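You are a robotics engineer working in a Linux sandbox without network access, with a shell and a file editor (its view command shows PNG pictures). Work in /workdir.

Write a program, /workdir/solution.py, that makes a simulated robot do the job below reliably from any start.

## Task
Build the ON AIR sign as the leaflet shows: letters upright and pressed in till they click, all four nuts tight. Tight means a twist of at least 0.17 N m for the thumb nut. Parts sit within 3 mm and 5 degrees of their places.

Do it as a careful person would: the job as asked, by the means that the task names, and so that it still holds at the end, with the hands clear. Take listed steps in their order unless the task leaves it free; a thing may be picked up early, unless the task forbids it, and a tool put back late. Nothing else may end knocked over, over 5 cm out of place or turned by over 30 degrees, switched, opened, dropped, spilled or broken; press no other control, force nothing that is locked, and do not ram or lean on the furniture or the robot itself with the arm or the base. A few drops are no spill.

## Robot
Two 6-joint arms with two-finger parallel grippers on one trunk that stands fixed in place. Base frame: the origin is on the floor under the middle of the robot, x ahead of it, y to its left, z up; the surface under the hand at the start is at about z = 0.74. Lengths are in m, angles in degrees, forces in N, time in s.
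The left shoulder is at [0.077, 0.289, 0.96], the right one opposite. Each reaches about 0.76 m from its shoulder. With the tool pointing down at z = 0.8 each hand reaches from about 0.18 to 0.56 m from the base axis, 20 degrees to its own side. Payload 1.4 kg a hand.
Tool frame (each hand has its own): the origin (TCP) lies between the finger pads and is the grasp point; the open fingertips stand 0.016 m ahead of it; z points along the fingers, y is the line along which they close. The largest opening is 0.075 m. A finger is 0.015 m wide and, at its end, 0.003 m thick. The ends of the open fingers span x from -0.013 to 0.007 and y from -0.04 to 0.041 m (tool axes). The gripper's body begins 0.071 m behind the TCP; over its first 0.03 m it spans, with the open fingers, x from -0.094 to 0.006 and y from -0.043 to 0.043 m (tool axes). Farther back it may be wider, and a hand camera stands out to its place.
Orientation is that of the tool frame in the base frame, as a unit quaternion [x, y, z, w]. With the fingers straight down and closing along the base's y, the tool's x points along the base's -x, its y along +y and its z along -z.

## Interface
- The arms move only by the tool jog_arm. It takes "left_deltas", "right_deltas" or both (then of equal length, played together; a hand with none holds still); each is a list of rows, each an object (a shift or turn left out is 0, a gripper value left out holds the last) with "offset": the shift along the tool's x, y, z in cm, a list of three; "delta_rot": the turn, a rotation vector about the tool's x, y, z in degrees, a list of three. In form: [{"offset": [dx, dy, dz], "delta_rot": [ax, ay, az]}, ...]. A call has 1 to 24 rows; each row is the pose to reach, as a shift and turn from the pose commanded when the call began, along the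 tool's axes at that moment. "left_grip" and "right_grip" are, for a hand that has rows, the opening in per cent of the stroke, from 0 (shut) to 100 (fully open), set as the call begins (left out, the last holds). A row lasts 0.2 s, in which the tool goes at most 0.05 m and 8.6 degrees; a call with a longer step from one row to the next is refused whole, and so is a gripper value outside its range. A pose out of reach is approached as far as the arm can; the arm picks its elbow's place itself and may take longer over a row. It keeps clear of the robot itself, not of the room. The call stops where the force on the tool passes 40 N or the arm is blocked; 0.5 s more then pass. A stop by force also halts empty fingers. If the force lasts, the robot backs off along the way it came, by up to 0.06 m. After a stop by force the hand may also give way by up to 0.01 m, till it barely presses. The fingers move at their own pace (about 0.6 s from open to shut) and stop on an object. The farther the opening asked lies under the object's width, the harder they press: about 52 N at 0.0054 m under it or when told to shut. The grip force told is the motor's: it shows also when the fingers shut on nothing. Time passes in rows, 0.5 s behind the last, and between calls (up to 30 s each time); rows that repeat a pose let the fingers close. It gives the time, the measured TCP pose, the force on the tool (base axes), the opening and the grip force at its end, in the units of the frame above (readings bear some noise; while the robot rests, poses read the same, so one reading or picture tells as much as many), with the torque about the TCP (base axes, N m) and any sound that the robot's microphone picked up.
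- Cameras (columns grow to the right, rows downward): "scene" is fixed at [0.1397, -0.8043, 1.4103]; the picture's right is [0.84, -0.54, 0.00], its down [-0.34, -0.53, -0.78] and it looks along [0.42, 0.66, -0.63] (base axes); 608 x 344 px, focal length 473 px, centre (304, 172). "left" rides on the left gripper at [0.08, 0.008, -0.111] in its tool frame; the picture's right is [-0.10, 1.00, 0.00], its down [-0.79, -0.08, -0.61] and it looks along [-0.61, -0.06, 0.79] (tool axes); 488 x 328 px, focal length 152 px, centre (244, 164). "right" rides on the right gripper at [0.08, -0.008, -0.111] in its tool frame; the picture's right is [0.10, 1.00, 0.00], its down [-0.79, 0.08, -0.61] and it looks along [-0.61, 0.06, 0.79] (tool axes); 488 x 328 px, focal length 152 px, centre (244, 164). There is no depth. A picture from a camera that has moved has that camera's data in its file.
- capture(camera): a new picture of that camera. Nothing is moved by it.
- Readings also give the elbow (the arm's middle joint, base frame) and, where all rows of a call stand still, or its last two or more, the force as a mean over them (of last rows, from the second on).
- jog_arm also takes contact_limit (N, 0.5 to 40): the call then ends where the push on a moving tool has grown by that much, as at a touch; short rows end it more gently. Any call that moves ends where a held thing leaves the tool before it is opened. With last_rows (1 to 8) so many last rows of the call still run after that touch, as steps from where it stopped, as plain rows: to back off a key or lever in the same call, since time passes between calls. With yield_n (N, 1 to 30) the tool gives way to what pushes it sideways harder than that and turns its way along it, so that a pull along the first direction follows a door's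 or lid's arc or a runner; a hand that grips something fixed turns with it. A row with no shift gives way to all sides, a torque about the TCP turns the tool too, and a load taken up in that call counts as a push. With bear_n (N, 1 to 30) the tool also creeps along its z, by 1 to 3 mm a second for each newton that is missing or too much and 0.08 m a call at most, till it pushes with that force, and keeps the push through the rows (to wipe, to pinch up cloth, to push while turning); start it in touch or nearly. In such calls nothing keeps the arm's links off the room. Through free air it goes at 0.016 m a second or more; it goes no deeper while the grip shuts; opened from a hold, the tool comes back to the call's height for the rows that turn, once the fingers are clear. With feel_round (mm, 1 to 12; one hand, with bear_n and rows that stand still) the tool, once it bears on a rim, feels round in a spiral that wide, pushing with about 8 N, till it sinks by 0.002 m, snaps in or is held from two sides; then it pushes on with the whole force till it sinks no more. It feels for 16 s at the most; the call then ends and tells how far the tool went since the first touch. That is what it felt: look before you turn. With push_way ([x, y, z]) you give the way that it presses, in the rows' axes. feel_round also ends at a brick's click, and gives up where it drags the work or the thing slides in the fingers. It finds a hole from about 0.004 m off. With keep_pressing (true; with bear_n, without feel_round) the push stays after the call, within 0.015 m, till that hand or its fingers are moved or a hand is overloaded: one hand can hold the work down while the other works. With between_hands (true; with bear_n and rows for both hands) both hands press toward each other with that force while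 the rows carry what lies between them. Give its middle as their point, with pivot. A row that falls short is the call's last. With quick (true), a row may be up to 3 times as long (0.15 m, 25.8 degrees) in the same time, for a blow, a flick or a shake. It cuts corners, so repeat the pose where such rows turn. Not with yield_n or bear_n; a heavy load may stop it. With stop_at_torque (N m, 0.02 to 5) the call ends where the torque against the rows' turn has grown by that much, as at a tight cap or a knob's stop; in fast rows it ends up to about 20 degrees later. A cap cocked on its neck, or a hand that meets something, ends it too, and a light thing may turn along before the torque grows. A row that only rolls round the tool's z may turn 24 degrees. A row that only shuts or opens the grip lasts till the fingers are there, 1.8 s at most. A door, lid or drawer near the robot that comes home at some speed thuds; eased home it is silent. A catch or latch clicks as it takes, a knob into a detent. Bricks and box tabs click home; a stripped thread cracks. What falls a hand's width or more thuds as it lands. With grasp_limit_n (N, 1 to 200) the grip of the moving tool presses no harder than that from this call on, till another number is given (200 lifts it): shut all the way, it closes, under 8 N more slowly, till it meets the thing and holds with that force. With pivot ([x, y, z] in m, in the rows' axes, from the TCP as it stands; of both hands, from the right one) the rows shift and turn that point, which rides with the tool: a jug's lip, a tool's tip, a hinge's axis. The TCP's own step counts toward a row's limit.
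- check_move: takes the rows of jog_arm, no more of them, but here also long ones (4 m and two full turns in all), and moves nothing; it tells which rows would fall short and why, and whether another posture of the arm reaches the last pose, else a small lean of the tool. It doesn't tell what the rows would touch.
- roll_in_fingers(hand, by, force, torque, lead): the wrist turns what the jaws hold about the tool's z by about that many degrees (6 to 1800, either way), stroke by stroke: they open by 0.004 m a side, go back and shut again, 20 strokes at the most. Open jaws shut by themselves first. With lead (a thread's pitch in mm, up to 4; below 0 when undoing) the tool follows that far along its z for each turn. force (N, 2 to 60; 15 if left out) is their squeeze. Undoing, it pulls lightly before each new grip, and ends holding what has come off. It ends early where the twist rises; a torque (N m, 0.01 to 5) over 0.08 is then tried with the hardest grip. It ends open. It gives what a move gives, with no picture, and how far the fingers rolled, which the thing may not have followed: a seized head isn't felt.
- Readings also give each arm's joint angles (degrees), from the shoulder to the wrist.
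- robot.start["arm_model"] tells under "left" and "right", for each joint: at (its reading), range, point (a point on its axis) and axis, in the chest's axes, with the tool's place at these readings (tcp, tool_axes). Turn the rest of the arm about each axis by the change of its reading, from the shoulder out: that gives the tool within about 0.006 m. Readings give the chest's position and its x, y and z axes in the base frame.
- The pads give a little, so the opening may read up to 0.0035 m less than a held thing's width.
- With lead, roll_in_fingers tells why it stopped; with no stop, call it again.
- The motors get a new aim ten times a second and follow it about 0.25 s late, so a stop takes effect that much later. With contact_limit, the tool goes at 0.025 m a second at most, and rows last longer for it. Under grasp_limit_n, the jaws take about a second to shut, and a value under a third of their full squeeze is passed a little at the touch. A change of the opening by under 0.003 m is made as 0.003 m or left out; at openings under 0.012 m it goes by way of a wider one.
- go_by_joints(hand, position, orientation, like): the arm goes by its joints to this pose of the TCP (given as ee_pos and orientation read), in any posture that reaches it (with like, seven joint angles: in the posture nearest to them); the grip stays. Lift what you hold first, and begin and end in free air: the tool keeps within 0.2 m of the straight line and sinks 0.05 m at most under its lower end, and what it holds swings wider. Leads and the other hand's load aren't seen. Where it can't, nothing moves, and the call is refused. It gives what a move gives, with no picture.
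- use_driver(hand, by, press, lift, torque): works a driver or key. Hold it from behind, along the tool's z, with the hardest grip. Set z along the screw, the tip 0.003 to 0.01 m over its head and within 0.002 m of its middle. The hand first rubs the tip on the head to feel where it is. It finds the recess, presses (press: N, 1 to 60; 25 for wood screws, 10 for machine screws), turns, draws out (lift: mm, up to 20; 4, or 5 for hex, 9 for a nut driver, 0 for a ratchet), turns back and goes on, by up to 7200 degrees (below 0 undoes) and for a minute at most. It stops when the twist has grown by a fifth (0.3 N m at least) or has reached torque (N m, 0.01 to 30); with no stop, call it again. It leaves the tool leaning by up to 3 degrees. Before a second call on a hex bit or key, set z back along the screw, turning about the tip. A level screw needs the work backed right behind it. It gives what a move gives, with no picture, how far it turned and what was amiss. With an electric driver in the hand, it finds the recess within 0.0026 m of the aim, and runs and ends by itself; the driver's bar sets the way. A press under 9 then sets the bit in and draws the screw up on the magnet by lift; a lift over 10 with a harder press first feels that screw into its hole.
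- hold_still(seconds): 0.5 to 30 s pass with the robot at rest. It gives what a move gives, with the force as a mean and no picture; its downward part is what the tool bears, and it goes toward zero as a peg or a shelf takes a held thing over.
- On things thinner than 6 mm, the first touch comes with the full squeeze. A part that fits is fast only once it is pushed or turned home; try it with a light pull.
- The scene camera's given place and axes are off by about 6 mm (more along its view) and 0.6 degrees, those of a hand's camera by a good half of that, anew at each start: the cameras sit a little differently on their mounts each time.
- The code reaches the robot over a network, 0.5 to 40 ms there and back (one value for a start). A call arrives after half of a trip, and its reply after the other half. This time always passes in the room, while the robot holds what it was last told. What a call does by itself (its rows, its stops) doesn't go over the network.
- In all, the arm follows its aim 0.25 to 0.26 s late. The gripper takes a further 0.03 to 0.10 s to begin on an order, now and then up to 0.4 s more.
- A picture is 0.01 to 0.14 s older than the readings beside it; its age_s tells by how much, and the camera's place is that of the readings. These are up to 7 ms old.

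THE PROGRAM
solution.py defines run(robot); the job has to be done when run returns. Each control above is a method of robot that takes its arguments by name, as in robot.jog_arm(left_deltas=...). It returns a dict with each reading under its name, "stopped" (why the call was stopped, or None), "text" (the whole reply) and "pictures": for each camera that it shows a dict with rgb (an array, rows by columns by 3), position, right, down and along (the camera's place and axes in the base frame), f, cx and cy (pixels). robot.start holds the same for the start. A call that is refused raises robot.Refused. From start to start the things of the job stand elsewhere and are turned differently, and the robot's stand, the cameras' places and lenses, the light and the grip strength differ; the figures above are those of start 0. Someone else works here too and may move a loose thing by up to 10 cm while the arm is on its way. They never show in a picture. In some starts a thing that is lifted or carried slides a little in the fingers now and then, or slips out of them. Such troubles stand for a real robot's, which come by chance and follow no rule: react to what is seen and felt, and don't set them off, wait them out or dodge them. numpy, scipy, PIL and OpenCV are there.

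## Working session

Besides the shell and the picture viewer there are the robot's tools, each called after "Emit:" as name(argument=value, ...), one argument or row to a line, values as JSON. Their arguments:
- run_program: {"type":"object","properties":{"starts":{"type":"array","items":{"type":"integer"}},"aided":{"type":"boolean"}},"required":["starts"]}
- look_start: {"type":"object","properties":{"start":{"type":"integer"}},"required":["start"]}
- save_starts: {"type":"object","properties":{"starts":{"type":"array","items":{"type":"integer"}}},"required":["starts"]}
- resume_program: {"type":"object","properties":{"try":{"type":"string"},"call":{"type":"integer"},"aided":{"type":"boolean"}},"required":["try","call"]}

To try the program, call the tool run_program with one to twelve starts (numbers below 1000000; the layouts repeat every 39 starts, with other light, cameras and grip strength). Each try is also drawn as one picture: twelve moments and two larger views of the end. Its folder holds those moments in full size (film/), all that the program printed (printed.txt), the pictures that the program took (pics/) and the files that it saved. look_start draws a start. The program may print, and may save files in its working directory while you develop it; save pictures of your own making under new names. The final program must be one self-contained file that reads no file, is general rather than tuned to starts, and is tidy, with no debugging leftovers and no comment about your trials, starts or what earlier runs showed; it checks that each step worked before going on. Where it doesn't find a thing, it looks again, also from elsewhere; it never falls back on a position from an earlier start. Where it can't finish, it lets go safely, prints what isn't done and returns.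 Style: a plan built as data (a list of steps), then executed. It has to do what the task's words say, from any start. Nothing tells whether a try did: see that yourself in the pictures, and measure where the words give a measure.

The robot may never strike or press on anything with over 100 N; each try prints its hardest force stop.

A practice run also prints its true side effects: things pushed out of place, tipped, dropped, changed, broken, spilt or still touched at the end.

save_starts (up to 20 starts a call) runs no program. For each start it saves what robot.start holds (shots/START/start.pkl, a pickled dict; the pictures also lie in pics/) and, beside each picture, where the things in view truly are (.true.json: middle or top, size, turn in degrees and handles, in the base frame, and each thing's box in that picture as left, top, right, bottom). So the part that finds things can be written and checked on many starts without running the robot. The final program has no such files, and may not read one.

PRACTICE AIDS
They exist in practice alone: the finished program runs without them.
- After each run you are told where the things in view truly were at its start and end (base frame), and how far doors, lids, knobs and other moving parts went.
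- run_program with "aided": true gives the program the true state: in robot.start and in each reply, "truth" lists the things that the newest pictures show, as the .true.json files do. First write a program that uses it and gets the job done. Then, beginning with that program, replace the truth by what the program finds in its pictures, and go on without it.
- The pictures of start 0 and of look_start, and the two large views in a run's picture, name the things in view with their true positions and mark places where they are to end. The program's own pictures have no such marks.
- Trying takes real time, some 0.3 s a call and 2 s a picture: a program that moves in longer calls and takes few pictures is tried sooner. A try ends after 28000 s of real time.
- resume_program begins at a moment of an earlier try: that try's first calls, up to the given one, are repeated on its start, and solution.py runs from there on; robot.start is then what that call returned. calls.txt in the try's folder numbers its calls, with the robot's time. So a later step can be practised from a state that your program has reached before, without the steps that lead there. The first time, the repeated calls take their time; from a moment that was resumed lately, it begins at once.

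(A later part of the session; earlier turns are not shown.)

```bash
cd /workdir; cat src/d_bench.py src/e_route.py
```

```text
# ---------------------------------------------------------------------------------------------
# What is known of the table, kept up to date from the pictures
# ---------------------------------------------------------------------------------------------

def shape_of(kind):
    """The corners of a box round a part."""
    if kind in RINGS:
        ring = RINGS[kind]
        return box_corners((-ring.radius, -ring.radius, 0), (ring.radius, ring.radius, ring.height))
    return COVER if kind == "cover" else TILE * (1, 1, 1.35)


def radius_of(kind):
    return RINGS[kind].radius if kind in RINGS else norm(TILE[-1, :2])


BACKDROP = box_corners((0, -1, 0), (0.3, 1, 0.5))


@dataclass(eq=False)
class Part:
    """A loose part on the table, the sharpness of the view that told its pose, and how often it was seen."""
    kind: str
    pose: np.ndarray
    sharpness: float
    sightings: int = 1


class Bench:
    def __init__(self, arms):
        self.calibration = Calibration(arms)
        self.case = None
        self.stand = None
        self.cover_in_stand = True
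        self.cover = None
        self.loose = []
        self.fitted = []
        self.bare = None
        self.depth = 0.0

    @property
    def letters(self):
        return [kind for kind, _ in self.fitted if kind in POCKETS]

    def fixtures(self, but=None):
        """Case, studs, fitted parts and stand, each as a pose and the corners of a box."""
        stud = box_corners((-STUD_RADIUS, -STUD_RADIUS, 0), (STUD_RADIUS, STUD_RADIUS, STUD_TOP))
        things = [(self.case, CASE)] + [(self.case @ shift(*xy), stud) for xy in STUDS]
        things += [(self.case @ seat, shape_of(kind)) for kind, seat in self.fitted]
        if self.cover is not None and but != "cover":
            things.append((self.case @ self.cover, COVER))
        return things + [(self.stand, STAND)] * (self.stand is not None)

    def obstacles(self, but=None):
        things = self.fixtures(but) + [(part.pose, shape_of(part.kind)) for part in self.loose if part is not but]
        if self.cover_in_stand and self.stand is not None and but != "cover":
            things.append((self.stand @ COVER_IN_STAND, COVER + 0.004 * np.sign(COVER)))
        return things + [(shift(self.depth + 0.04, 0, TABLE) @ turn(Y, 30), BACKDROP)]

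    def room_at(self, spots, but=None):
        """How far spots on the table (x and y) lie from the nearest thing."""
        things = [carry(pose, surface_points(corners, 0.01))[:, :2] for pose, corners in self.obstacles(but)[:-1]]
        return np.minimum(spatial.KDTree(np.vstack(things)).query(spots)[0], self.depth + 0.05 - spots[..., 0])

    def see_case(self, arm, view, hiding=(), cover=None):
        """Fits the case where a view shows enough of it, and returns its pose as that view has it."""
        cover = self.case @ self.cover if cover is None and self.cover is not None else cover
        covered = cover is not None
        others = list(hiding) + [carry(self.case @ seat, shape_of(kind)) for kind, seat in self.fitted if kind in RINGS]
        others += [carry(cover, strip) for strip in BORDER if covered]
        doubt = self.calibration.doubt(arm, view) * 4 + spread((0.002, 0.002, 3e-4), (0.05, 0.05, 0.5))
        reaches = (12, 8, 5, 3, 2, 1.5) if doubt[:3, :3].trace() > 0.008 ** 2 else (5, 3, 2, 1.5)
        fit = fit_case(view, self.calibration.case, doubt, self.letters, others, reaches)
        if fit.seen.sum() < 24 or view.sharpness(place_of(fit.pose)) < 0.15:
            return None
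        if min(fit.share(), fit.share(slice(1, None)) if fit.seen[1:].sum() >= 12 else 1) < (0.5 if covered else 0.65):
            fit = find_case(view, 0.1, self.letters) if fit.seen[1:].sum() > 24 else None
            if fit is None:
                return None
        if flat_gap(fit.pose, self.calibration.case) > 0.001 + 2 * np.sqrt(doubt[:2, :2].trace()):
            self.calibration.loosen_case(0.05, 20, fit.pose)
        pose = self.calibration.update(arm, view, fit)
        self.case = self.calibration.case
        return pose

    def see_parts(self, view, hiding=()):
        """Notes the loose parts in a view, and forgets those that it plainly does not show."""
        shapes = list(hiding) + [carry(*thing) for thing in self.fixtures()]
        clear = view.hiding(shapes)
        found = find_tiles(view, [letter for letter in POCKETS if letter not in self.letters], clear)
        tiles = found + [(part.kind, part.pose) for part in self.loose if part.kind in POCKETS and
                         part.kind not in dict(found)]
        clear_of_tiles = view.hiding(shapes + [carry(pose, TILE) for _, pose in tiles])
        found += [ring for kind in RINGS for ring in find_rings(view, kind, clear_of_tiles)]
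        unseen = list(self.loose)
        for kind, pose in found:
            sharpness = view.sharpness(place_of(pose))
            twins = [part for part in unseen if part.kind == kind and flat_gap(part.pose, pose) < 0.016]
            if not twins:
                self.loose.append(Part(kind, pose, sharpness))
                continue
            part = min(twins, key=lambda twin: flat_gap(twin.pose, pose))
            unseen.remove(part)
            part.sightings += 1
            if sharpness > 0.7 * part.sharpness or sharpness > 0.5:
                part.pose, part.sharpness = pose, sharpness
        veiled = shapes + [carry(self.stand @ COVER_IN_STAND, COVER)] * self.cover_in_stand if self.stand is not None else shapes
        clear = view.hiding(veiled)
        for part in unseen:
            plain = view.sees(view.project(carry(part.pose, shape_of(part.kind))), clear, 8).all()
            if plain and view.sharpness(place_of(part.pose)) > min(0.4, max(0.27, part.sharpness)):
                part.sightings = min(part.sightings - 1, 1) if view.sharpness(place_of(part.pose)) < 0.6 else 0
        self.loose = [part for part in self.loose if part.sightings > 0]
        self.depth = max([self.depth] + [part.pose[0, 3] for part in self.loose])

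    def see_stand(self, views):
        """Fits the cover in its stand, after a search if it is not where it was."""
        for search in (False, True):
            pose = find_stand(views) if search else self.stand
            if pose is None:
                continue
            covariance, agreed, seen = spread((0.012, 3e-4, 0.006), (0.2, 2, 0.1)), 0, 0
            for view in views:
                hiding = [carry(self.case, CASE), carry(pose, STAND)]
                fit = fit_cover(view, COVER, pose @ COVER_IN_STAND, covariance + spread(3e-4, 0.05), hiding, (5, 3, 2, 1.5))
                if fit.agreed.sum() >= 15 and fit.share() > 0.4:
                    stand = fit.pose @ inverse(COVER_IN_STAND)
                    pose = shift(*place_of(fit.pose)[:2], TABLE) @ turn(Z, yaw_of(stand))
                    covariance = inverse(inverse(covariance) + 0.1 * fit.information)
                    agreed += fit.agreed.sum()
            if agreed >= 25:
                self.stand, self.depth = pose, max(self.depth, carry(pose, COVER)[:, 0].max())
                return True
        return False

    def see_table(self, views):
        """Maps where these views show bare table."""
        plans = [Plan(view, TABLE, 0.005) for view in views]
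        bare = np.zeros(plans[0].seen.shape, bool)
        for plan in plans:
            rgb = plan.draw(plan.view.rgb)
            bare |= plan.seen & (rgb.min(axis=2) > 0.62) & (np.ptp(rgb, axis=2) < 0.1)
        room = ndimage.distance_transform_edt(np.pad(bare, 1))[1:-1, 1:-1] * plans[0].cell
        self.bare = plans[0].low + 4 * plans[0].cell * np.argwhere(room[::4, ::4] > 0.04)


# ---------------------------------------------------------------------------------------------
# Keeping the arms clear of things, and choosing how to hold a part
# ---------------------------------------------------------------------------------------------

def finger_balls():
    """Balls (x, y, z, radius) over a finger, with y counted outward from its gripping face."""
    balls = []
    for z, back, thickness in ((17, -4, 3), (9, -11, 3.6), (1, -18, 5), (-8, -26, 7.5), (-18, -35, 10),
                               (-30, -47, 15), (-42, -64, 20), (-55, -87, 22)):
        for x in np.linspace(back, 6, min(int((6 - back) / 9) + 2, 8)):
            balls += [(x, y, z, 1.5 + 0.05 * (17 - z)) for y in (0, thickness)]
    return np.array(balls) / 1000


FINGER_BALLS = finger_balls()
HAND_BALLS = np.array([(x, y, z, 12) for x in (-88, -66, -44, -22, 0) for y in (-36, -12, 12, 36) for z in (-76, -94)] +
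                      [(-44, 0, z, 36) for z in (-115, -140, -166)] +
                      [(10, 0, -125, 16), (35, 0, -122, 16), (58, 0, -120, 16), (85, 0, -117, 27)]) / 1000
FINGER_FACE = FINGER_BALLS[FINGER_BALLS[:, 1] == 0, :3]
FINGER_SKIM = 0.003
SLAB = (shift(), box_corners((-0.2, -0.45, 0.80), (0.165, 0.45, 0.86)))


def arm_balls(arm, joints, opening):
    """Balls over the fingers, the hand and the links at each of several postures, as centres and radii."""
    tool = arm.true_pose(joints)
    ideal, links = forward(arm.side, joints)
    shoulder, elbow, pitch, yaw = np.moveaxis(carry(tool @ inverse(ideal), links), 1, 0)
    motor = np.cross(pitch - yaw, turn(Z, -arm.side * joints[:, 0])[:, :3, 1])
    hand = np.vstack([np.c_[on_finger(FINGER_BALLS[:, :3], sign, opening), FINGER_BALLS[:, 3]] for sign in (-1, 1)] + [HAND_BALLS])
    limbs = [yaw - 0.55 * motor] + [pitch + share * (elbow - pitch) for share in (0, 0.2, 0.4, 0.6, 0.8, 1)]
    centres = np.concatenate([carry(tool, hand[:, :3]), np.stack(limbs, axis=1)], axis=1)
    return centres, np.r_[hand[:, 3], np.full(len(limbs), 0.04)], np.linspace(shoulder, elbow, 6, axis=1)


def clearance(arm, joints, opening, obstacles, other, load=None):
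    """The least gap at each posture between the arm (with the points of its load, in the tool frame) and
    the table, the obstacles and the rest of the robot. Gaps over 0.02 m are not told apart."""
    centres, radii, upper_arm = arm_balls(arm, joints, opening)
    hand, bulky = radii < 0.04, radii > 0.015
    neighbour, sizes, _ = arm_balls(other, other.joints[None], other.opening)
    neighbour, sizes = neighbour[0, sizes > 0.01], sizes[sizes > 0.01]
    gaps = np.minimum((norm(centres[:, bulky, None] - neighbour) - radii[bulky, None] - sizes).min(axis=(1, 2)) - 0.01,
                      (norm(centres[:, bulky & hand, None] - upper_arm[:, None]).min(axis=2) - radii[bulky & hand]).min(axis=1) - 0.05)
    centres[:, radii < 0.01, 2] += FINGER_SKIM
    if load is not None:
        centres, radii = np.concatenate([centres, carry(arm.true_pose(joints), load)], axis=1), np.r_[radii, np.zeros(len(load))]
    lowest = centres[..., 2] - radii
    gaps = np.minimum(gaps, lowest.min(axis=1) - TABLE).clip(max=0.02)
    for pose, corners in obstacles + [SLAB]:
        low, high = carry(pose, corners).min(axis=0) - 0.02, carry(pose, corners).max(axis=0) + 0.02
        rows, columns = np.nonzero((lowest < high[2]) & (centres[..., 0] + radii > low[0]) & (centres[..., 0] - radii < high[0]))
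        local = carry(inverse(pose), centres[rows, columns])
        outside = np.maximum(corners[0] - local, local - corners[-1])
        np.minimum.at(gaps, rows, norm(outside.clip(0)) + outside.max(axis=1).clip(max=0) - radii[columns])
    return gaps


def surface_points(corners, spacing=0.012):
    """Points over a box."""
    axes = [np.linspace(a, b, int((b - a) / spacing) + 2) for a, b in zip(corners[0], corners[-1])]
    return np.array(list(itertools.product(*axes)))


def way_up(arm, joints, level):
    """The postures from one straight up to a level, drawn in toward the arm's foot as far as its reach demands."""
    tool = arm.true_pose(joints)
    inward = (foot_of(arm.side) - place_of(tool))[:2]
    if tool[2, 3] < level:
        for pull in np.arange(0, 0.2, 0.01):
            path = arm.line(shift(*(pull * inward / norm(inward)), level - tool[2, 3]) @ tool, tool)
            if (strain(path[-1]) < np.inf) and joint_room(path).min() > 0:
                return np.vstack([joints, path])
    return joints[None]


def route(arm, goal, gaps_at):
    """The lowest clear way to a posture: up, across and down. None if there is none."""
    best, best_margin = None, -0.008
    for level in TABLE + np.array([0.045, 0.065, 0.085, 0.11, 0.135, 0.16, 0.19, 0.22]):
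        up, down = way_up(arm, arm.joints, level), way_up(arm, goal, level)[::-1]
        across = np.linspace(up[-1], down[0], 2 + int(np.abs(down[0] - up[-1]).max() / 1.5))
        path = np.vstack([up, across, down])
        places = place_of(forward(arm.side, path)[0])
        gaps, gone = gaps_at(path), np.r_[0, np.cumsum(norm(np.diff(places, axis=0)))]
        wanted = np.minimum(gaps[0] + 0.2 * (gone - 0.04).clip(0), gaps[-1] + 0.2 * (gone[-1] - gone - 0.04).clip(0))
        margin = (gaps - (wanted - 0.002).clip(max=0.016)).min()
        if margin > best_margin + 0.001:
            best, best_margin = np.vstack([up[2::2], up[-1], down[0], down[::-2][::-1]]), margin
        if margin >= 0:
            break
    return best


@dataclass(frozen=True, eq=False)
class Hold:
    """A way to hold a part: the tool's pose in the part's frame, the part's width between the fingers,
    the tool's pitch, and the height of the fingertips above the part's foot."""
    pose: np.ndarray
    width: float
    pitch: float
    lift: float


def holds_of(kind):
    lift = {"sleeve": 0.006, "nut": 0.0035}.get(kind, 0.0075)
    sides = [(0, 2 * RINGS[kind].radius)] if kind in RINGS else [(0, 0.052), (180, 0.052), (90, 0.042), (270, 0.042)]
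    holds = []
    for (yaw, width), pitch in itertools.product(sides, (0, -5, 5, -10, 10, -17, 17, -25, 25, -33, 33, -40, 40, -47, 47)):
        pose = turn(Z, yaw) @ turn(Y, -pitch) @ DOWN @ shift(z=-0.011)
        holds.append(Hold(shift(z=lift - carry(pose, FINGER_FACE)[:, 2].min()) @ pose, width, pitch, lift))
    return holds


def presses():
    """Tool poses that put the lowest point of the shut fingertips at the origin."""
    heading, tilt, roll = np.array(list(itertools.product(range(-90, 91, 10), range(0, 66, 7), range(-135, 136, 15)))).T
    poses = (turn(Z, heading) @ turn(Y, -tilt) @ turn(Z, roll) @ DOWN)[(tilt > 0) | (heading == 0)]
    tips = carry(poses, FINGER_FACE[:5])
    weights = special.softmax(-tips[..., 2:] / 0.001, axis=1)
    poses[:, :3, 3] = -(tips * weights).sum(axis=1)
    return poses


PRESSES = presses()


def twins_of(kind):
    """The turns that leave a part looking the same."""
    return turn(Z, np.arange(0, 360, 15 if kind in RINGS else 180 if kind in SAME_UPSIDE_DOWN else 360))


def strain(joints):
    """How awkward postures are; infinite where they cannot be taken."""
    room = joint_room(joints)
    cost = np.clip(10 - room, 0, 10) * 0.3 + np.clip(45 - joints[..., 2], 0, 30) * 0.1 + np.abs(joints[..., 5]) / 200
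    return np.where(room > 2, cost, np.inf)
```

```bash
cd /workdir; cat src/f_hands.py
```

```text
# ---------------------------------------------------------------------------------------------
# Looking round, travelling, picking up and putting down
# ---------------------------------------------------------------------------------------------

# Where the left tool goes to look round, as x, y, z, yaw and outward tilt. The first is its place of rest.
LOOKOUTS = [(0.28, 0.42, 0.93, 0, 0), (0.46, 0.44, 0.92, 30, 10), (0.58, 0.32, 0.92, -10, 30),
            (0.52, 0.10, 0.93, -20, 20), (0.40, 0.10, 0.92, -90, 0), (0.36, 0.08, 0.93, 0, 5)]
PICK_ROOM, RELEASE_ROOM = 0.018, 0.005
HOVER = 0.04
GRIP_FORCE, TOUCH_FORCE, DRAG_FORCE = 35, 2.2, 4.5
GIVE_PER_NEWTON = 0.00011
NUDGES = (0, 0, 0, 0.001, -0.001, 0.001, -0.001, 0.002, -0.002, 0.003, -0.003)


def lookout_pose(arm, x, y, z, yaw, tilt):
    return shift(x, arm.side * y, z) @ turn(Z, arm.side * yaw) @ turn(Y, -tilt) @ DOWN


def lookout(arm, *place):
    return arm.joints_for(lookout_pose(arm, *place))


@dataclass(eq=False)
class Load:
    """A part in the fingers, and its pose in the tool frame."""
    kind: str
    pose: np.ndarray
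    width: float


class Hands:
    def __init__(self, robot):
        self.robot = robot
        self.arms = [Arm(robot, name) for name in SIDES]
        self.bench = Bench(self.arms)

    def other(self, arm):
        return self.arms[1 - self.arms.index(arm)]

    def survey(self):
        """Looks round with both hands, calibrates the arms on the case and finds everything."""
        bench, views = self.bench, {}
        for arm in self.arms:
            arm.follow([lookout(arm, *LOOKOUTS[0])], opening=STROKE)
        for arm in self.arms:
            views[arm] = []
            for place in LOOKOUTS:
                arm.follow([lookout(arm, *place)])
                views[arm].append(arm.picture())
            arm.learn_mount(views[arm])
            fits = [(find_case(arm.aim_view(view), 1), view) for view in views[arm][3:]]
            fit, first = max((pair for pair in fits if pair[0]), key=lambda pair: pair[0].agreed.sum())
            if bench.case is None:
                bench.calibration.loosen_case(0, 0, fit.pose)
            bench.calibration.update(arm, first, fit)
            bench.case = bench.calibration.case
            for view in views[arm][::-1]:
                if view is not first:
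                    bench.see_case(arm, arm.aim_view(view))
            case = bench.case @ turn(Z, 180 * (bench.case[1, 0] * arm.side < 0))
            for reach, yaw, tilt in ((0.04, -60, 10), (0.12, 50, 10), (0.08, 0, 5)):
                x, y, _ = carry(case, (reach, 0, 0))
                for back in np.arange(0, 0.2, 0.02):
                    joints = lookout(arm, x + 0.02 - back, y * arm.side, 0.885, yaw, tilt + 100 * back)
                    if strain(joints) < 3:
                        arm.follow([joints])
                        views[arm].append(arm.picture())
                        bench.see_case(arm, views[arm][-1])
                        break
            arm.follow([lookout(arm, *LOOKOUTS[0])])
        views = [arm.aim_view(view) for arm in self.arms for view in views[arm]]
        bench.see_stand(views)
        bench.see_table(views)
        for view in views:
            bench.see_parts(view)

    def gaps(self, arm, joints, opening, but=None, load=None):
        points = None if load is None else carry(load.pose, surface_points(shape_of(load.kind)))
        other = self.other(arm)
        held = [(other.tool @ other.load.pose, shape_of(other.load.kind))] if other.load else []
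        return clearance(arm, joints, opening, self.bench.obstacles(but) + held, other, points)

    def travel(self, arm, goal, opening=None, but=None):
        """Takes an arm to a posture by a clear way. The other one goes to rest first, unless it holds something."""
        if not self.other(arm).load:
            self.rest(self.other(arm))
        if opening is not None and opening < arm.opening - 0.002:
            arm.grip(opening)
        self.go(arm, goal, but)
        if opening is not None and opening > arm.opening + 0.002:
            arm.grip(opening)

    def go(self, arm, goal, but=None):
        path = route(arm, goal, lambda joints: self.gaps(arm, joints, arm.opening, but, arm.load))
        if path is None:
            raise Setback("no clear way")
        if not arm.follow(path):
            raise Setback("the arm was stopped on its way")

    def rest(self, arm):
        goal = lookout(arm, *LOOKOUTS[0])
        if np.abs(arm.joints - goal).max() > 5:
            self.go(arm, goal)

    def viewpoint(self, arm, points):
        """The posture from which an arm's camera shows most of some points, and how well (0 if not at all)."""
        x, y = points[:, :2].mean(axis=0)
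        places = itertools.product(x + np.array([-0.12, -0.06, 0, 0.06]), y * arm.side + np.array([-0.05, 0.03, 0.11, 0.19, 0.27]),
                                   (0.86, 0.9, 0.94), range(-90, 91, 30), (0, 15, 30))
        joints = arm.joints_for(np.array([lookout_pose(arm, *place) for place in places]))
        joints = joints[strain(joints) < 2]
        if not len(joints):
            return None, 0.0
        cameras = arm.true_pose(joints) @ arm.mount
        local = carry(inverse(cameras), points)
        across, down = np.moveaxis(local[..., :2] / np.maximum(local[..., 2:], 1e-3), -1, 0)
        shown = (np.abs(across) < 1.4) & (down > -0.95) & (down < np.where(np.abs(across) > 0.75, 0.35, -0.2))
        quality = shown * np.minimum((place_of(cameras)[:, None] - points)[..., 2] / norm(local) ** 2, 6) / 6
        balls, radii, _ = arm_balls(self.other(arm), self.other(arm).joints[None], self.other(arm).opening)
        best = None, 0.0
        for index in np.argsort(-quality.mean(axis=1)):
            if quality[index].mean() <= best[1]:
                break
            rays = points - place_of(cameras[index])
            offsets = balls[0, radii > 0.004] - place_of(cameras[index])
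            shares = np.clip(offsets @ rays.T / norm(rays) ** 2, 0, 1)
            free = (norm(offsets[:, None] - shares[..., None] * rays) > radii[radii > 0.004, None] + 0.005).all(axis=0)
            if (quality[index] * free).mean() > best[1] and self.gaps(arm, joints[index, None], arm.opening)[0] > 0.018:
                best = joints[index], (quality[index] * free).mean()
        return best

    def grasp_costs(self, arm, pose, kind, holds, room, but=None):
        """For each hold, the cost of taking it on a part at a pose, and the part's best twin pose for it."""
        twins = pose @ twins_of(kind)
        tools = twins[None] @ np.array([hold.pose for hold in holds])[:, None]
        joints = arm.joints_for(tools)
        costs = strain(joints) + 0.5 * np.minimum(strain(arm.joints_for(shift(z=0.03) @ tools)), 6)
        for width in {hold.width for hold in holds}:
            chosen = np.isfinite(costs) & np.array([hold.width == width for hold in holds])[:, None]
            if chosen.any():
                gaps = self.gaps(arm, joints[chosen], width + room, but)
                costs[chosen] += np.where(gaps > 0.001, 2000 * (0.005 - gaps).clip(0), np.inf)
        return costs.min(axis=1), twins[costs.argmin(axis=1)]

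    def hover(self, arm, tool, height=HOVER):
        return way_up(arm, arm.joints_for(tool), tool[2, 3] + height)[-1]

    def look(self, arm):
        """Takes a picture, measures the held part and the case in it, and returns it with the case's pose."""
        view = arm.picture()
        if arm.load:
            self.gauge(arm, view)
        case = self.bench.see_case(arm, view, self.hiding(arm, view))
        return view, self.bench.case if case is None else case

    @staticmethod
    def hiding(arm, view):
        return [carry(view.tool @ arm.load.pose, shape_of(arm.load.kind))] if arm.load else []

    def gauge(self, arm, view):
        """Measures where the held part sits in the fingers."""
        load = arm.load
        if not load.width - 0.006 < arm.opening < load.width + 0.003:
            raise Setback(f"the {load.kind} is not in the fingers")
        start, closing = view.tool @ load.pose, np.abs(load.pose[1, :3]) > 0.7
        sigma = np.where(closing, 0.0005, (0.002, 0.002, 0.0002))
        if load.kind in RINGS:
            fit = fit_ring(view, load.kind, start, sigma, view.gripper, -0.001)
        else:
            fit = fit_tile(view, load.kind, start, spread(sigma, np.where(closing, 1, 0.5)), body=False)
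        if fit is not None:
            load.pose = inverse(view.tool) @ fit.pose
        return fit

    def touch_down(self, arm, tool):
        """Goes down to a tool pose, and on until something bears the tool."""
        for depth in (0.004, 0.008, 0.012):
            arm.glide(shift(z=-depth) @ tool, rest=2)
            if arm.force[2] > TOUCH_FORCE:
                return
        raise Setback("nothing was felt where the table should be")

    def find(self, arm, part, tool_for, opening):
        """Hovers over a part until a picture shows it where it was thought to be; returns that picture."""
        for _ in range(4):
            self.travel(arm, self.hover(arm, tool_for()), opening)
            before, sightings = part.pose, part.sightings
            view = self.look(arm)[0]
            self.bench.see_parts(view)
            if part.sightings <= sightings:
                break
            if flat_gap(before, part.pose) < 0.008:
                return view
        raise Setback(f"the {part.kind} is not where it was")

    def pick(self, arm, part, hold):
        """Takes a loose part up from the table."""
        def twin_for():
            cost, twin = self.grasp_costs(arm, part.pose, part.kind, [hold], PICK_ROOM, part)
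            if not np.isfinite(cost[0]):
                raise Setback(f"the {part.kind} cannot be taken so")
            return twin[0]

        view = self.find(arm, part, lambda: twin_for() @ hold.pose, hold.width + PICK_ROOM)
        twins = part.pose @ twins_of(part.kind)
        if part.kind in RINGS:
            twins = shift(*place_of(part.pose)) @ turn(Z, [yaw_of(arm.tool @ inverse(hold.pose))])
        pose = twins[np.argmax(twins[:, :2, 0] @ (arm.tool @ inverse(hold.pose))[:2, 0])]
        tool = pose @ hold.pose
        arm.follow(way_up(arm, arm.joints_for(tool), tool[2, 3] + HOVER)[::-1])
        self.touch_down(arm, shift(z=-hold.lift) @ tool)
        rise = carry(arm.tool, FINGER_FACE)[:, 2].min() + GIVE_PER_NEWTON * arm.force[2] - TABLE
        if rise > 0.008:
            raise Setback(f"a finger came down on something beside the {part.kind}")
        top = carry(pose, (0, 0, shape_of(part.kind)[-1, 2]))
        sight = top - place_of(view.camera)
        pose = shift(*(sight * rise / sight[2])) @ pose
        tool = pose @ hold.pose
        if not arm.alight(tool, (0.003, 0.0015)):
            raise Setback("the arm does not come to its place")
        arm.grip(0, GRIP_FORCE)
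        self.bench.loose.remove(part)
        arm.load = Load(part.kind, frame(inverse(hold.pose)[:3, :3], place_of(inverse(arm.tool) @ pose) * (1, 0, 1)), hold.width)
        self.look(arm)

    def release(self, arm, room=RELEASE_ROOM):
        """Opens the fingers and lifts them clear."""
        arm.grip(arm.load.width + room)
        arm.load = None
        arm.follow(way_up(arm, arm.joints, arm.tool[2, 3] + 0.03))

    def put_down(self, arm, pose):
        """Sets the held part on the table."""
        self.travel(arm, self.hover(arm, pose @ inverse(arm.load.pose), 0.02))
        self.look(arm)
        tool = pose @ inverse(arm.load.pose)
        arm.glide(shift(z=0.004) @ tool)
        self.touch_down(arm, tool)
        lying = arm.tool @ arm.load.pose
        arm.glide(arm.tool)
        part = Part(arm.load.kind, shift(*place_of(lying)[:2], TABLE) @ turn(Z, yaw_of(lying)), 0.0)
        self.bench.loose.append(part)
        self.release(arm, PICK_ROOM)
        return part

    def lower(self, arm, seat, lip):
        """Pecks with the held part until it has gone past the lip above its seat. Returns the seat's pose."""
        self.travel(arm, self.hover(arm, self.bench.case @ shift(z=lip) @ seat @ inverse(arm.load.pose), 0.018))
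        misses = 0
        for _ in range(24):
            place = self.look(arm)[1] @ seat
            goal = shift(z=lip) @ place @ inverse(arm.load.pose)
            goal = shift(*goal[:2, 0] * NUDGES[misses]) @ goal
            for height in (0.011, 0.004):
                arm.glide(shift(z=height) @ goal)
            errors = carry(arm.tool @ arm.load.pose, SMALL_PART) - carry(goal @ arm.load.pose, SMALL_PART)
            if norm(errors[:, :2]).max() < 0.0016:
                arm.glide(shift(z=-0.006) @ goal, rest=2)
                above = (arm.tool - goal)[2, 3] + GIVE_PER_NEWTON * arm.force[2]
                if above < -0.002:
                    return place
                misses += 1
                if misses == len(NUDGES):
                    break
            arm.follow(way_up(arm, arm.joints_for(goal), goal[2, 3] + 0.018)[-1:])
        raise Setback(f"the {arm.load.kind} does not go onto its place")

    def direct_ways(self, part, place, holds):
        """The cheapest way for each arm to take a part to a place, as (cost, arm, hold, the place's twin)."""
        ways = []
        for arm in self.arms:
            costs, twins = self.grasp_costs(arm, place, part.kind, holds, RELEASE_ROOM, part)
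            costs = costs + [abs(hold.pitch) / 10 for hold in holds]
            useful = np.flatnonzero(np.isfinite(costs))
            if len(useful):
                costs = costs[useful] + self.grasp_costs(arm, part.pose, part.kind, [holds[i] for i in useful], PICK_ROOM, part)[0]
                best = useful[costs.argmin()]
                ways.append((costs.min(), arm, holds[best], twins[best]))
        return min(ways, key=lambda way: way[0], default=(np.inf, None, None, None))

    def relay_way(self, part, place, holds):
        """The cheapest way to take a part to a free spot from which an arm can take it on to a place."""
        spots = self.bench.bare[self.bench.room_at(self.bench.bare, part) > 0.045]
        giver, taker = (min(self.arms, key=lambda arm: norm((place_of(pose) - foot_of(arm.side))[:2])) for pose in (part.pose, place))
        reaches = np.array([norm(spots - foot_of(arm.side)[:2]) for arm in (giver, taker)])
        effort = (30 * (reaches - 0.43).clip(0) + 30 * (0.25 - reaches).clip(0)).sum(axis=0) + norm(spots - part.pose[:2, 3]) + norm(spots - place[:2, 3])
        ways = []
        for _ in range(6):
            spot = spots[effort.argmin()]
            effort = effort + 100 * (norm(spots - spot) < 0.05)
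            for yaw in (0,) if part.kind in RINGS else range(0, 360, 45):
                pose = shift(*spot, TABLE) @ turn(Z, yaw)
                cost, *way = self.direct_ways(part, pose, holds_of(part.kind))
                if np.isfinite(cost):
                    before, part.pose = part.pose, pose
                    ways.append((cost + min(self.direct_ways(part, place, holds)[0], 50), *way))
                    part.pose = before
            if any(way[0] < 8 for way in ways):
                break
        return min(ways, key=lambda way: way[0], default=(np.inf, None, None, None))

    def drag_way(self, part):
        """How to drag a part under the fingertips toward a spot where it can be pinched: the arm, the tool's
        pose from the pressed point, and the part's shift. None if there is no way."""
        top = carry(part.pose, (0, 0, shape_of(part.kind)[-1, 2] - 0.002 * (part.kind in POCKETS)))
        shifts = circle(1, 0, 16)[:, None] * np.arange(0, 0.23, 0.015)[:, None]
        room = self.bench.room_at((top + shifts)[..., :2], part) - radius_of(part.kind)
        free = np.logical_and.accumulate(room >= min(room[0, 0], 0.006), axis=1)
        ways = {}
        for arm in self.arms:
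            costs = self.press_costs(arm, shift(*top) @ PRESSES, part) + np.degrees(np.arccos(-PRESSES[:, 2, 2])) / 30
            usable = np.argsort(costs)[:min(np.isfinite(costs).sum(), 120)]
            for index in usable[::len(usable) // 15 + 1]:
                along_way = np.full(free.shape, np.inf)
                along_way[free] = self.press_costs(arm, np.array([shift(*(top + by)) for by in shifts[free]]) @ PRESSES[index], part)
                along_way = np.maximum.accumulate(along_way, axis=1) + costs[index] + 30 * norm(shifts)
                for spot in map(tuple, np.argwhere(np.isfinite(along_way) & (norm(shifts) > 0.02))):
                    if along_way[spot] < ways.get(spot, (np.inf,))[0]:
                        ways[spot] = along_way[spot], arm, PRESSES[index], shifts[spot]
        ways = [way[1:] for way in sorted(ways.values(), key=lambda way: way[0])]
        for arm, press, by in ways:
            if self.grasp_costs(arm, shift(*by) @ part.pose, part.kind, holds_of(part.kind), PICK_ROOM + 0.012, part)[0].min() < 3:
                return arm, press, by
        return min(ways, key=lambda way: norm(top + way[2] - foot_of(way[0].side)), default=None)

    def press_costs(self, arm, tools, part):
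        joints = arm.joints_for(tools)
        costs = strain(joints)
        reached = np.isfinite(costs)
        if reached.any():
            gaps = self.gaps(arm, joints[reached], 0, part)
            costs[reached] += np.where(gaps > 0.003, 400 * (0.012 - gaps).clip(0), np.inf)
        return costs

    def drag(self, part, arm, press, by):
        """Presses the shut fingertips on a part and draws it along the table."""
        point = shift(z=shape_of(part.kind)[-1, 2]) @ shift(*(-0.005 * by / norm(by) * (part.kind in RINGS))) @ press
        self.find(arm, part, lambda: shift(*place_of(part.pose)) @ point, 0.0)
        tool = shift(*place_of(part.pose)) @ point
        arm.alight(shift(z=0.005) @ tool, (0.0015 if part.kind in RINGS else 0.004, 0.003))
        self.touch_down(arm, tool)
        depth = arm.tool[2, 3] - tool[2, 3] + GIVE_PER_NEWTON * arm.force[2] - 0.003
        for share in np.linspace(0, 1, int(norm(by) / 0.02) + 2)[1:]:
            arm.glide(shift(*(share * by[:2]), depth) @ tool, rest=2)
            depth += np.clip((arm.force[2] - DRAG_FORCE) / 2500, -0.002, 0.002)
        part.pose, part.sharpness = shift(*by) @ part.pose, 0.0
        arm.follow(way_up(arm, arm.joints, arm.tool[2, 3] + HOVER))
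        self.bench.see_parts(self.look(arm)[0])

    def fetch(self, kind, seat, holds):
        """Picks a part of a kind up so that it can go onto a seat. Returns the arm and the seat's twin for it."""
        for _ in range(6):
            place = self.bench.case @ seat
            parts = sorted((part for part in self.bench.loose if part.kind == kind), key=lambda part: flat_gap(part.pose, place))
            if not parts:
                raise Setback(f"no {kind} is to be seen")
            (cost, arm, hold, twin), part = min(((self.direct_ways(part, place, holds), part) for part in parts), key=lambda pair: pair[0][0])
            for other in parts if cost > 9 else ():
                relay_cost, *relay = self.relay_way(other, place, holds)
                if relay_cost + 4 < cost:
                    self.pick(relay[0], other, relay[1])
                    self.put_down(relay[0], relay[2])
                    break
            else:
                if not np.isfinite(cost):
                    way = self.drag_way(part)
                    if way is None:
                        raise Setback(f"no {kind} can be reached")
                    self.drag(part, *way)
                    continue
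                twin = inverse(self.bench.case) @ twin
                self.pick(arm, part, hold)
                return arm, twin
        raise Setback(f"the {kind} cannot be brought to its place")
```

```bash
cd /workdir; cat src/g_cover.py src/h_steps.py; cat dev.py xc.py x7.py build.py cl.sh lg.sh
```

```text
# ---------------------------------------------------------------------------------------------
# The cover: pinched by its top edge, leant on the far studs, let down on a finger, nudged home
# ---------------------------------------------------------------------------------------------

COVER_BITE = 0.025
COVER_OPENING = 0.036
COVER_ON_STUDS = STUD_TOP + COVER_THICKNESS / 2
COVER_RIM = along(COVER[[1, 3, 7, 5, 1]], 0.02)[0]
HOLES = np.array([(x, y, -COVER_THICKNESS / 2) for x, y in STUDS])
LEANS, TILTS = np.array([0, 4, 8, 12, 16, 20, 25]), np.array([8, 12, 16, 20, 24, 28, 32])


def cover_holds():
    """Tool poses on the cover's top edge that keep the hand's body off it, and how much each strains the pinch."""
    poses, costs = [], []
    for x, slant, flip in itertools.product(np.arange(-0.12, 0.121, 0.02), range(-80, 81, 10), (0, 180)):
        pose = turn(Z, slant) @ turn(X, -90) @ turn(Z, flip)
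        pose = shift(x, COVER[0, 1] + COVER_BITE - carry(pose, FINGER_FACE)[:, 1].max()) @ pose
        balls = carry(pose, HAND_BALLS[:, :3])
        if (norm((np.abs(balls) - COVER[-1]).clip(0)) - HAND_BALLS[:, 3]).min() > 0.004 and pose[1, 3] > COVER[0, 1] - 0.002:
            poses.append(pose)
            costs.append((x / 0.04) ** 2 + abs(slant) / 40)
    return np.array(poses), np.array(costs)


def facing(pose):
    """A pose, or its twin, with the y axis pointing away from the robot."""
    return pose @ turn(Z, 180 * (pose[0, 1] < 0))


def tipped_cover(stand, lean):
    """The cover's pose (or poses) when its stand is tipped toward the robot."""
    return facing(stand) @ shift(y=STAND[0, 1]) @ turn(X, lean) @ shift(y=-STAND[0, 1]) @ COVER_IN_STAND


def leaning_cover(case, tilt):
    """The cover's pose (or poses) with its far holes over the far studs and its near edge raised."""
    far = STUDS[0][1]
    return facing(case) @ shift(0, far, STUD_TOP) @ turn(X, -tilt) @ shift(0, -far, COVER_THICKNESS / 2)


def letting_down(case, hold, tilt, steeper):
    """The tool's poses when, with open jaws, the lower finger has let the cover down flat, has sunk from
    under it, and has been drawn out while turning `steeper`."""
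    flat, near = leaning_cover(case, 0), np.array([0, COVER[0, 1], COVER[0, 2]])
    edge = flat @ shift(*near) @ turn(X, -tilt)
    opened = shift(z=(STROKE - COVER_THICKNESS) / 2) @ shift(*-near) @ hold
    tip = shift(z=-0.008) @ edge @ shift(y=COVER_BITE)
    out = shift(*(-(COVER_BITE * np.cos(np.radians(tilt)) + 0.007) * flat[:3, 1])) @ tip @ turn(X, -steeper)
    return edge @ opened, shift(z=-0.008) @ edge @ opened, out @ shift(y=-COVER_BITE) @ opened


def cover_costs(hands, arm, tools, opening):
    """How awkward and how tight tool poses at the cover are."""
    joints = arm.joints_for(tools)
    costs = strain(joints)
    reached = np.isfinite(costs)
    if reached.any():
        gaps = hands.gaps(arm, joints[reached], opening, "cover")
        costs[reached] += np.where(gaps > 0.001, 200 * (0.012 - gaps).clip(0), np.inf)
    return costs


def laying_ways(hands, arm, holds):
    """For each hold, the cost of laying the cover with it, the tilt and how much steeper the hand leaves."""
    case, steepers = hands.bench.case, np.array([0, 12, 24, 36])
    lean = cover_costs(hands, arm, leaning_cover(case, TILTS)[:, None] @ holds, COVER_THICKNESS) + (TILTS[:, None] / 16) ** 3
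    costs = np.full((len(TILTS), len(steepers), len(holds)), np.inf)
    for index, tilt in enumerate(TILTS):
        useful = np.isfinite(lean[index])
        if useful.any():
            ways = np.array([letting_down(case, holds[useful], tilt, steeper) for steeper in steepers])
            sunk, out = (cover_costs(hands, arm, tools, STROKE) for tools in (ways[0, 1], ways[:, 2]))
            costs[index][:, useful] = lean[index, useful] + 0.5 * (sunk + out) + steepers[:, None] / 24
    tilt, steeper = np.unravel_index(costs.reshape(-1, len(holds)).argmin(axis=0), costs.shape[:2])
    return costs.min(axis=(0, 1)), TILTS[tilt], steepers[steeper]


def taking_way(hands):
    """The arm that takes the cover, its hold, and how far it has to tip the stand to reach."""
    (holds, hold_costs), ways = cover_holds(), []
    for arm in hands.arms:
        pinched = tipped_cover(hands.bench.stand, LEANS)[:, None] @ holds
        met = pinched.copy()
        met[..., :3, 3] = place_of(pinched[0])
        take = cover_costs(hands, arm, met, COVER_OPENING) + (LEANS[:, None] / 6) ** 1.5
        take += 0.5 * strain(arm.joints_for(shift(-0.006, 0, 0.025) @ met))
        useful = np.flatnonzero(np.isfinite(take.min(axis=0)))
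        if len(useful):
            costs = take.min(axis=0)[useful] + hold_costs[useful] + laying_ways(hands, arm, holds[useful])[0]
            best = useful[costs.argmin()]
            ways.append((costs.min(), arm, holds[best], LEANS[take[:, best].argmin()]))
    cost, *way = min(ways, key=lambda way: way[0], default=[np.inf])
    if not np.isfinite(cost):
        raise Setback("the cover cannot be reached")
    return way


def watch(hands, points, arms):
    """Sends that one of these arms to look at some points which will see them best, and returns it."""
    (joints, quality), arm = max(((hands.viewpoint(arm, points), arm) for arm in arms), key=lambda pair: pair[0][1])
    if not quality:
        raise Setback("there is no place to look from")
    hands.go(arm, joints)
    return arm


def see_cover(hands, arm, expected):
    """The pose of the cover, over the case or on it, in the case's frame. `expected` is in that frame too."""
    view, other = arm.picture(), hands.other(arm)
    hand = [carry(other.tool, shape) for shape in [on_finger(FINGER, sign, other.opening) for sign in (-1, 1)] + [GRIPPER_BODY]]
    fits = []
    for x, y in itertools.product((0, -0.012, 0.012, -0.024, 0.024), (0, -0.012, 0.012)):
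        start = hands.bench.case @ expected @ shift(x, y)
        fits.append(fit_cover(view, PANE, start, spread(0.008, (5, 2, 3)), hand, (8, 5, 3, 2, 1.5)))
        if fits[0].share() > 0.85:
            break
    fit = max(fits, key=lambda fit: fit.agreed.sum())
    if fit.agreed.sum() < 35 or fit.share() < 0.6:
        raise Setback("the cover is not seen where it should be")
    seen = inverse(view.tool) @ fit.pose
    case = hands.bench.see_case(arm, view, hand, fit.pose)
    return inverse(hands.bench.case if case is None else case) @ view.tool @ seen


def take_cover(hands):
    """Pinches the cover by its top edge and draws it out of its stand."""
    bench = hands.bench
    arm, hold, lean = taking_way(hands)
    pinched = tipped_cover(bench.stand, lean) @ hold
    met = frame(pinched[:3, :3], place_of(tipped_cover(bench.stand, 0) @ hold))
    above = way_up(arm, arm.joints_for(met), met[2, 3] + 0.04)
    hands.travel(arm, above[-1], COVER_OPENING)
    before = bench.stand
    if not bench.see_stand([watch(hands, carry(before @ COVER_IN_STAND, COVER_RIM), [hands.other(arm)]).picture()]):
        raise Setback("the cover is not where it was")
    if flat_gap(before, bench.stand) > 0.008:
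        raise Setback("the cover has been moved")
    hands.rest(hands.other(arm))
    arm.follow(above[::-1])
    arm.follow(arm.line(pinched), opening=0, rest=3, grasp_limit_n=200)
    if not 0.001 < arm.opening < 0.008:
        raise Setback("the cover is not in the fingers")
    arm.load, bench.cover_in_stand = Load("cover", inverse(hold), COVER_THICKNESS), False
    arm.follow(way_up(arm, arm.joints, arm.tool[2, 3] + 0.035))
    return arm


def lay_cover(hands, arm):
    """Leans the held cover on the far studs, opens the jaws to let it down, and draws the lower finger out."""
    bench, watcher = hands.bench, hands.other(arm)

    def way():
        hold = inverse(arm.load.pose)
        cost, tilt, steeper = (value[0] for value in laying_ways(hands, arm, hold[None]))
        if not np.isfinite(cost):
            raise Setback("the cover cannot be laid so")
        return leaning_cover(bench.case, tilt) @ hold, letting_down(bench.case, hold, tilt, steeper)

    hands.travel(arm, arm.joints_for(shift(z=0.022) @ way()[0]))
    watch(hands, carry(arm.tool @ arm.load.pose, COVER_RIM), [watcher])
    for height, tolerance in ((0.012, 0.004), (0.005, 0.0015)):
        cover = see_cover(hands, watcher, inverse(bench.case) @ arm.tool @ arm.load.pose)
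        arm.load.pose = inverse(arm.tool) @ bench.case @ cover
        leaning, (flat, sunk, out) = way()
        arm.alight(shift(z=height) @ leaning, (tolerance, 0.004), carry(arm.load.pose, HOLES))
    hands.rest(watcher)
    arm.glide(shift(z=-0.002) @ leaning)
    for share, pose in zip((1 / 3, 2 / 3, 1), between(leaning, flat, 3)):
        arm.glide(pose, opening=COVER_THICKNESS + share * (STROKE - COVER_THICKNESS))
    arm.load, bench.cover = None, shift(z=COVER_ON_STUDS)
    arm.glide(sunk)
    arm.glide(out)
    arm.follow(way_up(arm, arm.joints, arm.tool[2, 3] + 0.05))


def hole_errors(cover):
    """For a cover's pose in the case's frame, the way from each hole to its seat on a stud."""
    return HOLES * (1, 1, 0) + (0, 0, COVER_SEAT) - carry(cover, HOLES)


def nudge_cover(hands, holes, way, beyond):
    """Pushes the cover's edge with the side of the fingertips, one way along an axis of the case, until
    some of its holes have dropped or gone a little beyond their studs."""
    bench, depth = hands.bench, 0.008
    edge = carry(bench.case @ bench.cover, np.where(way, -way * COVER[-1], HOLES[holes].mean(axis=0) * (0.9, 0.9, -1)))
    ahead = bench.case[:3, :3] @ way
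    tips = carry(PRESSES, np.vstack([on_finger(FINGER_BALLS[:, :3], sign, 0) for sign in (-1, 1)]))
    tools = PRESSES.copy()
    tools[:, :3, 3] += edge - (0, 0, depth) - np.outer(np.where(tips[..., 2] < depth + 0.002, tips @ ahead, -1).max(axis=1) + 0.009, ahead)
    costs = [hands.press_costs(arm, tools, None) + np.degrees(np.arccos(-PRESSES[:, 2, 2])) / 15 for arm in hands.arms]
    side, index = np.unravel_index(np.argmin(costs), np.shape(costs))
    if not np.isfinite(np.min(costs)):
        raise Setback("the cover's edge cannot be reached")
    arm, tool = hands.arms[side], tools[index]
    hands.travel(arm, hands.hover(arm, tool, 0.03), 0.0)
    watcher = watch(hands, carry(bench.case @ bench.cover, COVER_RIM), [hands.other(arm)])
    arm.glide(tool)
    arm.glide(shift(*(0.004 * ahead)) @ tool)
    per_metre = (arm.joints_for(shift(*(0.01 * ahead)) @ tool) - arm.joints_for(tool)) / 0.01
    for _ in range(16):
        bench.cover = see_cover(hands, watcher, bench.cover)
        errors = hole_errors(bench.cover)[holes].mean(axis=0)
        left = errors @ way + beyond
        if left < 0.0004 or errors[2] > -0.005 or place_of(arm.tool - tool) @ ahead > 0.035:
            break
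        arm.send([arm.joints + arm.lead + per_metre * np.clip(0.6 * left, 0.001, 0.005)])
    arm.glide(shift(*(-0.004 * ahead)) @ arm.tool)
    arm.follow(way_up(arm, arm.joints, tool[2, 3] + 0.03))
    bench.cover = see_cover(hands, watcher, bench.cover)
    hands.rest(watcher)


def seat_cover(hands):
    """Nudges the cover wherever it still lies on a stud, until its holes have dropped over all four."""
    bench = hands.bench
    for arm in hands.arms:
        hands.rest(arm)
    bench.cover = see_cover(hands, watch(hands, carry(bench.case @ bench.cover, COVER_RIM), hands.arms), bench.cover)
    for _ in range(14):
        errors = hole_errors(bench.cover)
        if np.abs(errors).max() < 0.004:
            return
        raised = errors[:, 2] < errors[:, 2].min() + 0.006
        ends = [raised & (side * HOLES[:, 0] > 0) for side in (-1, 1)]
        choices = [(raised, X)] + [(end, Y) for end in ends if end.any()]
        holes, axis = max(choices, key=lambda choice: abs(errors[choice[0], choice[1]].mean()))
        error = errors[holes, axis].mean()
        nudge_cover(hands, holes, np.sign(error) * np.eye(3)[axis], 0.001 * (abs(error) < 0.001))
    raise Setback("the cover does not drop over the studs")


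# ---------------------------------------------------------------------------------------------
# The steps of the leaflet
# ---------------------------------------------------------------------------------------------

def fit_letter(hands, letter):
    """Sets a tile into its pocket and presses it until it clicks."""
    arm, seat = hands.fetch(letter, shift(POCKETS[letter], 0, POCKET_FLOOR), holds_of(letter))
    place = hands.lower(arm, seat, CASE_TOP - POCKET_FLOOR)
    start, clicked = arm.joints, False
    for force in (10, 15, 20, 25, 30, 35, 40):
        arm.send([start + arm.give_under(np.array([0, 0, -force]), place_of(place))], rest=2)
        clicked = "snap" in arm.reply["text"] or "click" in arm.reply["text"]
        if clicked or arm.reply["stopped"]:
            break
    arm.send([start])
    hands.release(arm)
    if not clicked:
        raise Setback(f"the {letter} has not clicked")
    hands.bench.fitted.append((letter, seat))


def fit_sleeve(hands, stud):
    """Slides a sleeve down a stud."""
    arm, seat = hands.fetch("sleeve", shift(*STUDS[stud], CASE_TOP), holds_of("sleeve"))
    place = hands.lower(arm, seat, STUD_TOP - CASE_TOP)
    arm.glide(shift(z=place[2, 3] + 0.002 - (arm.tool @ arm.load.pose)[2, 3]) @ arm.tool)
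    hands.release(arm)
    hands.bench.fitted.append(("sleeve", seat))
import pickle,time,os,sys,traceback
np.set_printoptions(precision=2,suppress=True,linewidth=220)
LOG=open('log.txt','w');os.makedirs('ck',exist_ok=True)
def say(*a):
    print(*a,file=LOG,flush=True)
class Spy:
    """counts calls, logs replies"""
    def __init__(s,robot): s.r=robot;s.n=0;s.shots=0;s.hands=None;s.start=robot.start;s.Refused=robot.Refused;s.truth=robot.start.get('truth')
    def __getattr__(s,k):
        if k.startswith('__') or k=='r': raise AttributeError(k)
        f=getattr(s.r,k)
        def g(**kw):
            r=f(**kw);s.n+=1
            if r.get('truth'): s.truth=r['truth']
            t=r['text']
            if k!='capture':
                h=kw.get('hand') or ('left' if 'left_deltas' in kw else 'right')
                o={a:b for a,b in kw.items() if 'deltas' not in a and a not in('hand','push_way')}
                head=' | '.join(l for l in t.split('\n') if not l.startswith(('time_s','left_','right_','chest ','stops so far','left joints allow','right joints allow')))
                say(f'  #{s.n} {r["time_s"]:.1f} {k[:4]} {h[0]} n={len(kw.get(h+"_deltas",[]))}',o or '',1000*np.array(r[h+'_ee_pos']),'F',r.get(h+'_mean force',r[h+'_wrist_force']),'w',r[h+'_gripper_width'],*(['T',r[h+'_ft_torque']] if k!='jog_arm' or 'stop_at_torque' in kw else []),head[:400])
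            else:
                s.shots+=1;say(f'  #{s.n} capture {s.shots}')
                if s.hands: s.hands.cam=kw['camera'];s.hands.meta={k:v for k,v in r['pictures'][kw['camera']].items() if k!='rgb'};save(s.hands,s.shots,True)
            return r
        return g
def save(h,tag,quiet=False):
    r=h.robot;h.robot=None
    for a in h.arms: a.robot=None
    class P(pickle.Pickler):
        def persistent_id(s,o): return o.__name__ if isinstance(o,type) and globals().get(o.__name__) is o and o.__module__==Hands.__module__ else None
    with open(f'ck/{tag}.pkl','wb') as f: P(f).dump((r.n,h))
    if not quiet: say('CHECKPOINT',tag,r.n)
    h.robot=r
    for a in h.arms: a.robot=r
def restore(robot,path):
    import pickle as pk
    class U(pk.Unpickler):
        def persistent_load(s,n): return globals()[n]
    n,h=U(open(path,'rb')).load();robot.n=n;h.robot=robot
    for a in h.arms: a.robot=robot
    robot.hands=h
    return h
def mm(T): 
    s=as_step(T);return np.r_[1000*s[:3],s[3:]]
NAMES=dict(zip('ONAIR',['red','orange','yellow','green','blue']))|{'sleeve':'spacer','nut':'thumb','case':'sign case','cover':'clear cover'}
def true(robot,kind): return [(t['centre'],t['yaw'],t['tilt'],t['foot_top_z']) for t in robot.truth or [] if t['name'].startswith(NAMES[kind])]
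def traced(cls,name,show):
    f=getattr(cls,name)
    def g(*a,**k):
        t=time.time();r=f(*a,**k)
        try: say(name.upper(),show(r,*a),'(%.1fs)'%(time.time()-t))
        except Exception as e: say(name,'show failed',repr(e))
        return r
    setattr(cls,name,g)
def _way(r,h,part,*a): return (part.kind,place_of(part.pose)[:2],round(float(r[0]),1))+((r[1].name,r[2].pitch,r[2].width,place_of(r[3])[:2]) if r[1] else ())
traced(Hands,'relay_way',_way)
def _look(r,h,arm):
    o=[] if r[1] is h.bench.case else ['case',mm(inverse(h.bench.case)@r[1])[[0,1,2,5]]]
    if arm.load:
        T=arm.tool@arm.load.pose;o+=['held',arm.load.kind,1000*place_of(arm.load.pose),'in case',mm(inverse(r[1])@T)[:3],'lean %.1f'%lean_of(T)]
        tr=true(h.robot,arm.load.kind);tc=true(h.robot,'case')
        if tr and tc:
            C=shift(*tc[0][0][:2],TABLE)@turn(Z,yaw_of(r[1]));t=min(tr,key=lambda t:norm(np.array(t[0])-place_of(T)))
            o+=['true',1000*carry(inverse(C),[*t[0][:2],t[3][0]]),t[2]]
    return ' '.join(map(str,o))
traced(Hands,'look',_look)
traced(Hands,'pick',lambda r,h,arm,part,hold:(arm.name,part.kind,hold.pitch,hold.width,mm(hold.pose@arm.load.pose)))
traced(Hands,'touch_down',lambda r,h,arm,tool:'rise %.1f'%(1000*(carry(arm.tool,FINGER_FACE)[:,2].min()+GIVE_PER_NEWTON*arm.force[2]-TABLE)))
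traced(Hands,'lower',lambda r,h,arm,seat,lip:mm(inverse(r)@arm.tool@arm.load.pose))
traced(Hands,'drag_way',lambda r,h,part:(part.kind,place_of(part.pose)[:2])+((r[0].name,'tilt %.0f'%(180-lean_of(r[1])),1000*r[2][:2]) if r else ()))
def ctrue(robot):
    c=true(robot,'case');t=true(robot,'cover');st=[(x['centre'],x['yaw'],x['tilt']) for x in robot.truth or [] if x['name']=='cover stand']
    return ('TRUE cover',t[0] if t else '','case',c[0][:2] if c else '', st)
_sc=see_cover
def see_cover(hands,arm,expected):
    r=_sc(hands,arm,expected);say('COVER',arm.name,mm(r),'holes z',1000*(carry(r,HOLES)[:,2]-COVER_SEAT),*ctrue(hands.robot));return r
_tw=taking_way
def taking_way(hands):
    r=_tw(hands);say('TAKE',r[0].name,mm(r[1]),r[2]);return r
def run(robot):
    robot=Spy(robot);h=restore(robot,'/workdir/runs/037_start4/ck/laid.pkl');h.rest(h.arms[1])
    seat_cover(h);save(h,'seated')
import glob,sys
src=''.join(open(f).read() for f in sorted(glob.glob('/workdir/src/*.py')))
open('/workdir/core.py','w').write(src)
if len(sys.argv)>1:
    open('/workdir/solution.py','w').write(src+(''.join('\n\n'+open(f).read() for f in sys.argv[1:]) if sys.argv[1]!='final' else ''))
R=$(ls -d runs/$1* | tail -1)
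cut -c1-150 $R/log.txt | grep -v capture | sed 's/holes z//; s/, 180.*//;s/ jog_//;s/COVER/C/;s/TRUE cover//' | awk '/^  #/{if(p)print p;p=$0;next}{print p,$0;p=""}END{print p}' | tr -s ' ' | cut -c1-210; tail -3 $R/printed.txt
#!/bin/bash
# lg.sh [run] : the log without plain moves
R=${1:-$(ls -d runs/* | tail -1)}; [ -d "$R" ] || R=$(ls -d runs/$1* | tail -1)
grep -v "capture\|w 0\.[0-9]* $" $R/log.txt | cut -c1-${2:-230}; grep -v "^  File \"<\|runpy" $R/printed.txt | tail -${3:-6}
```

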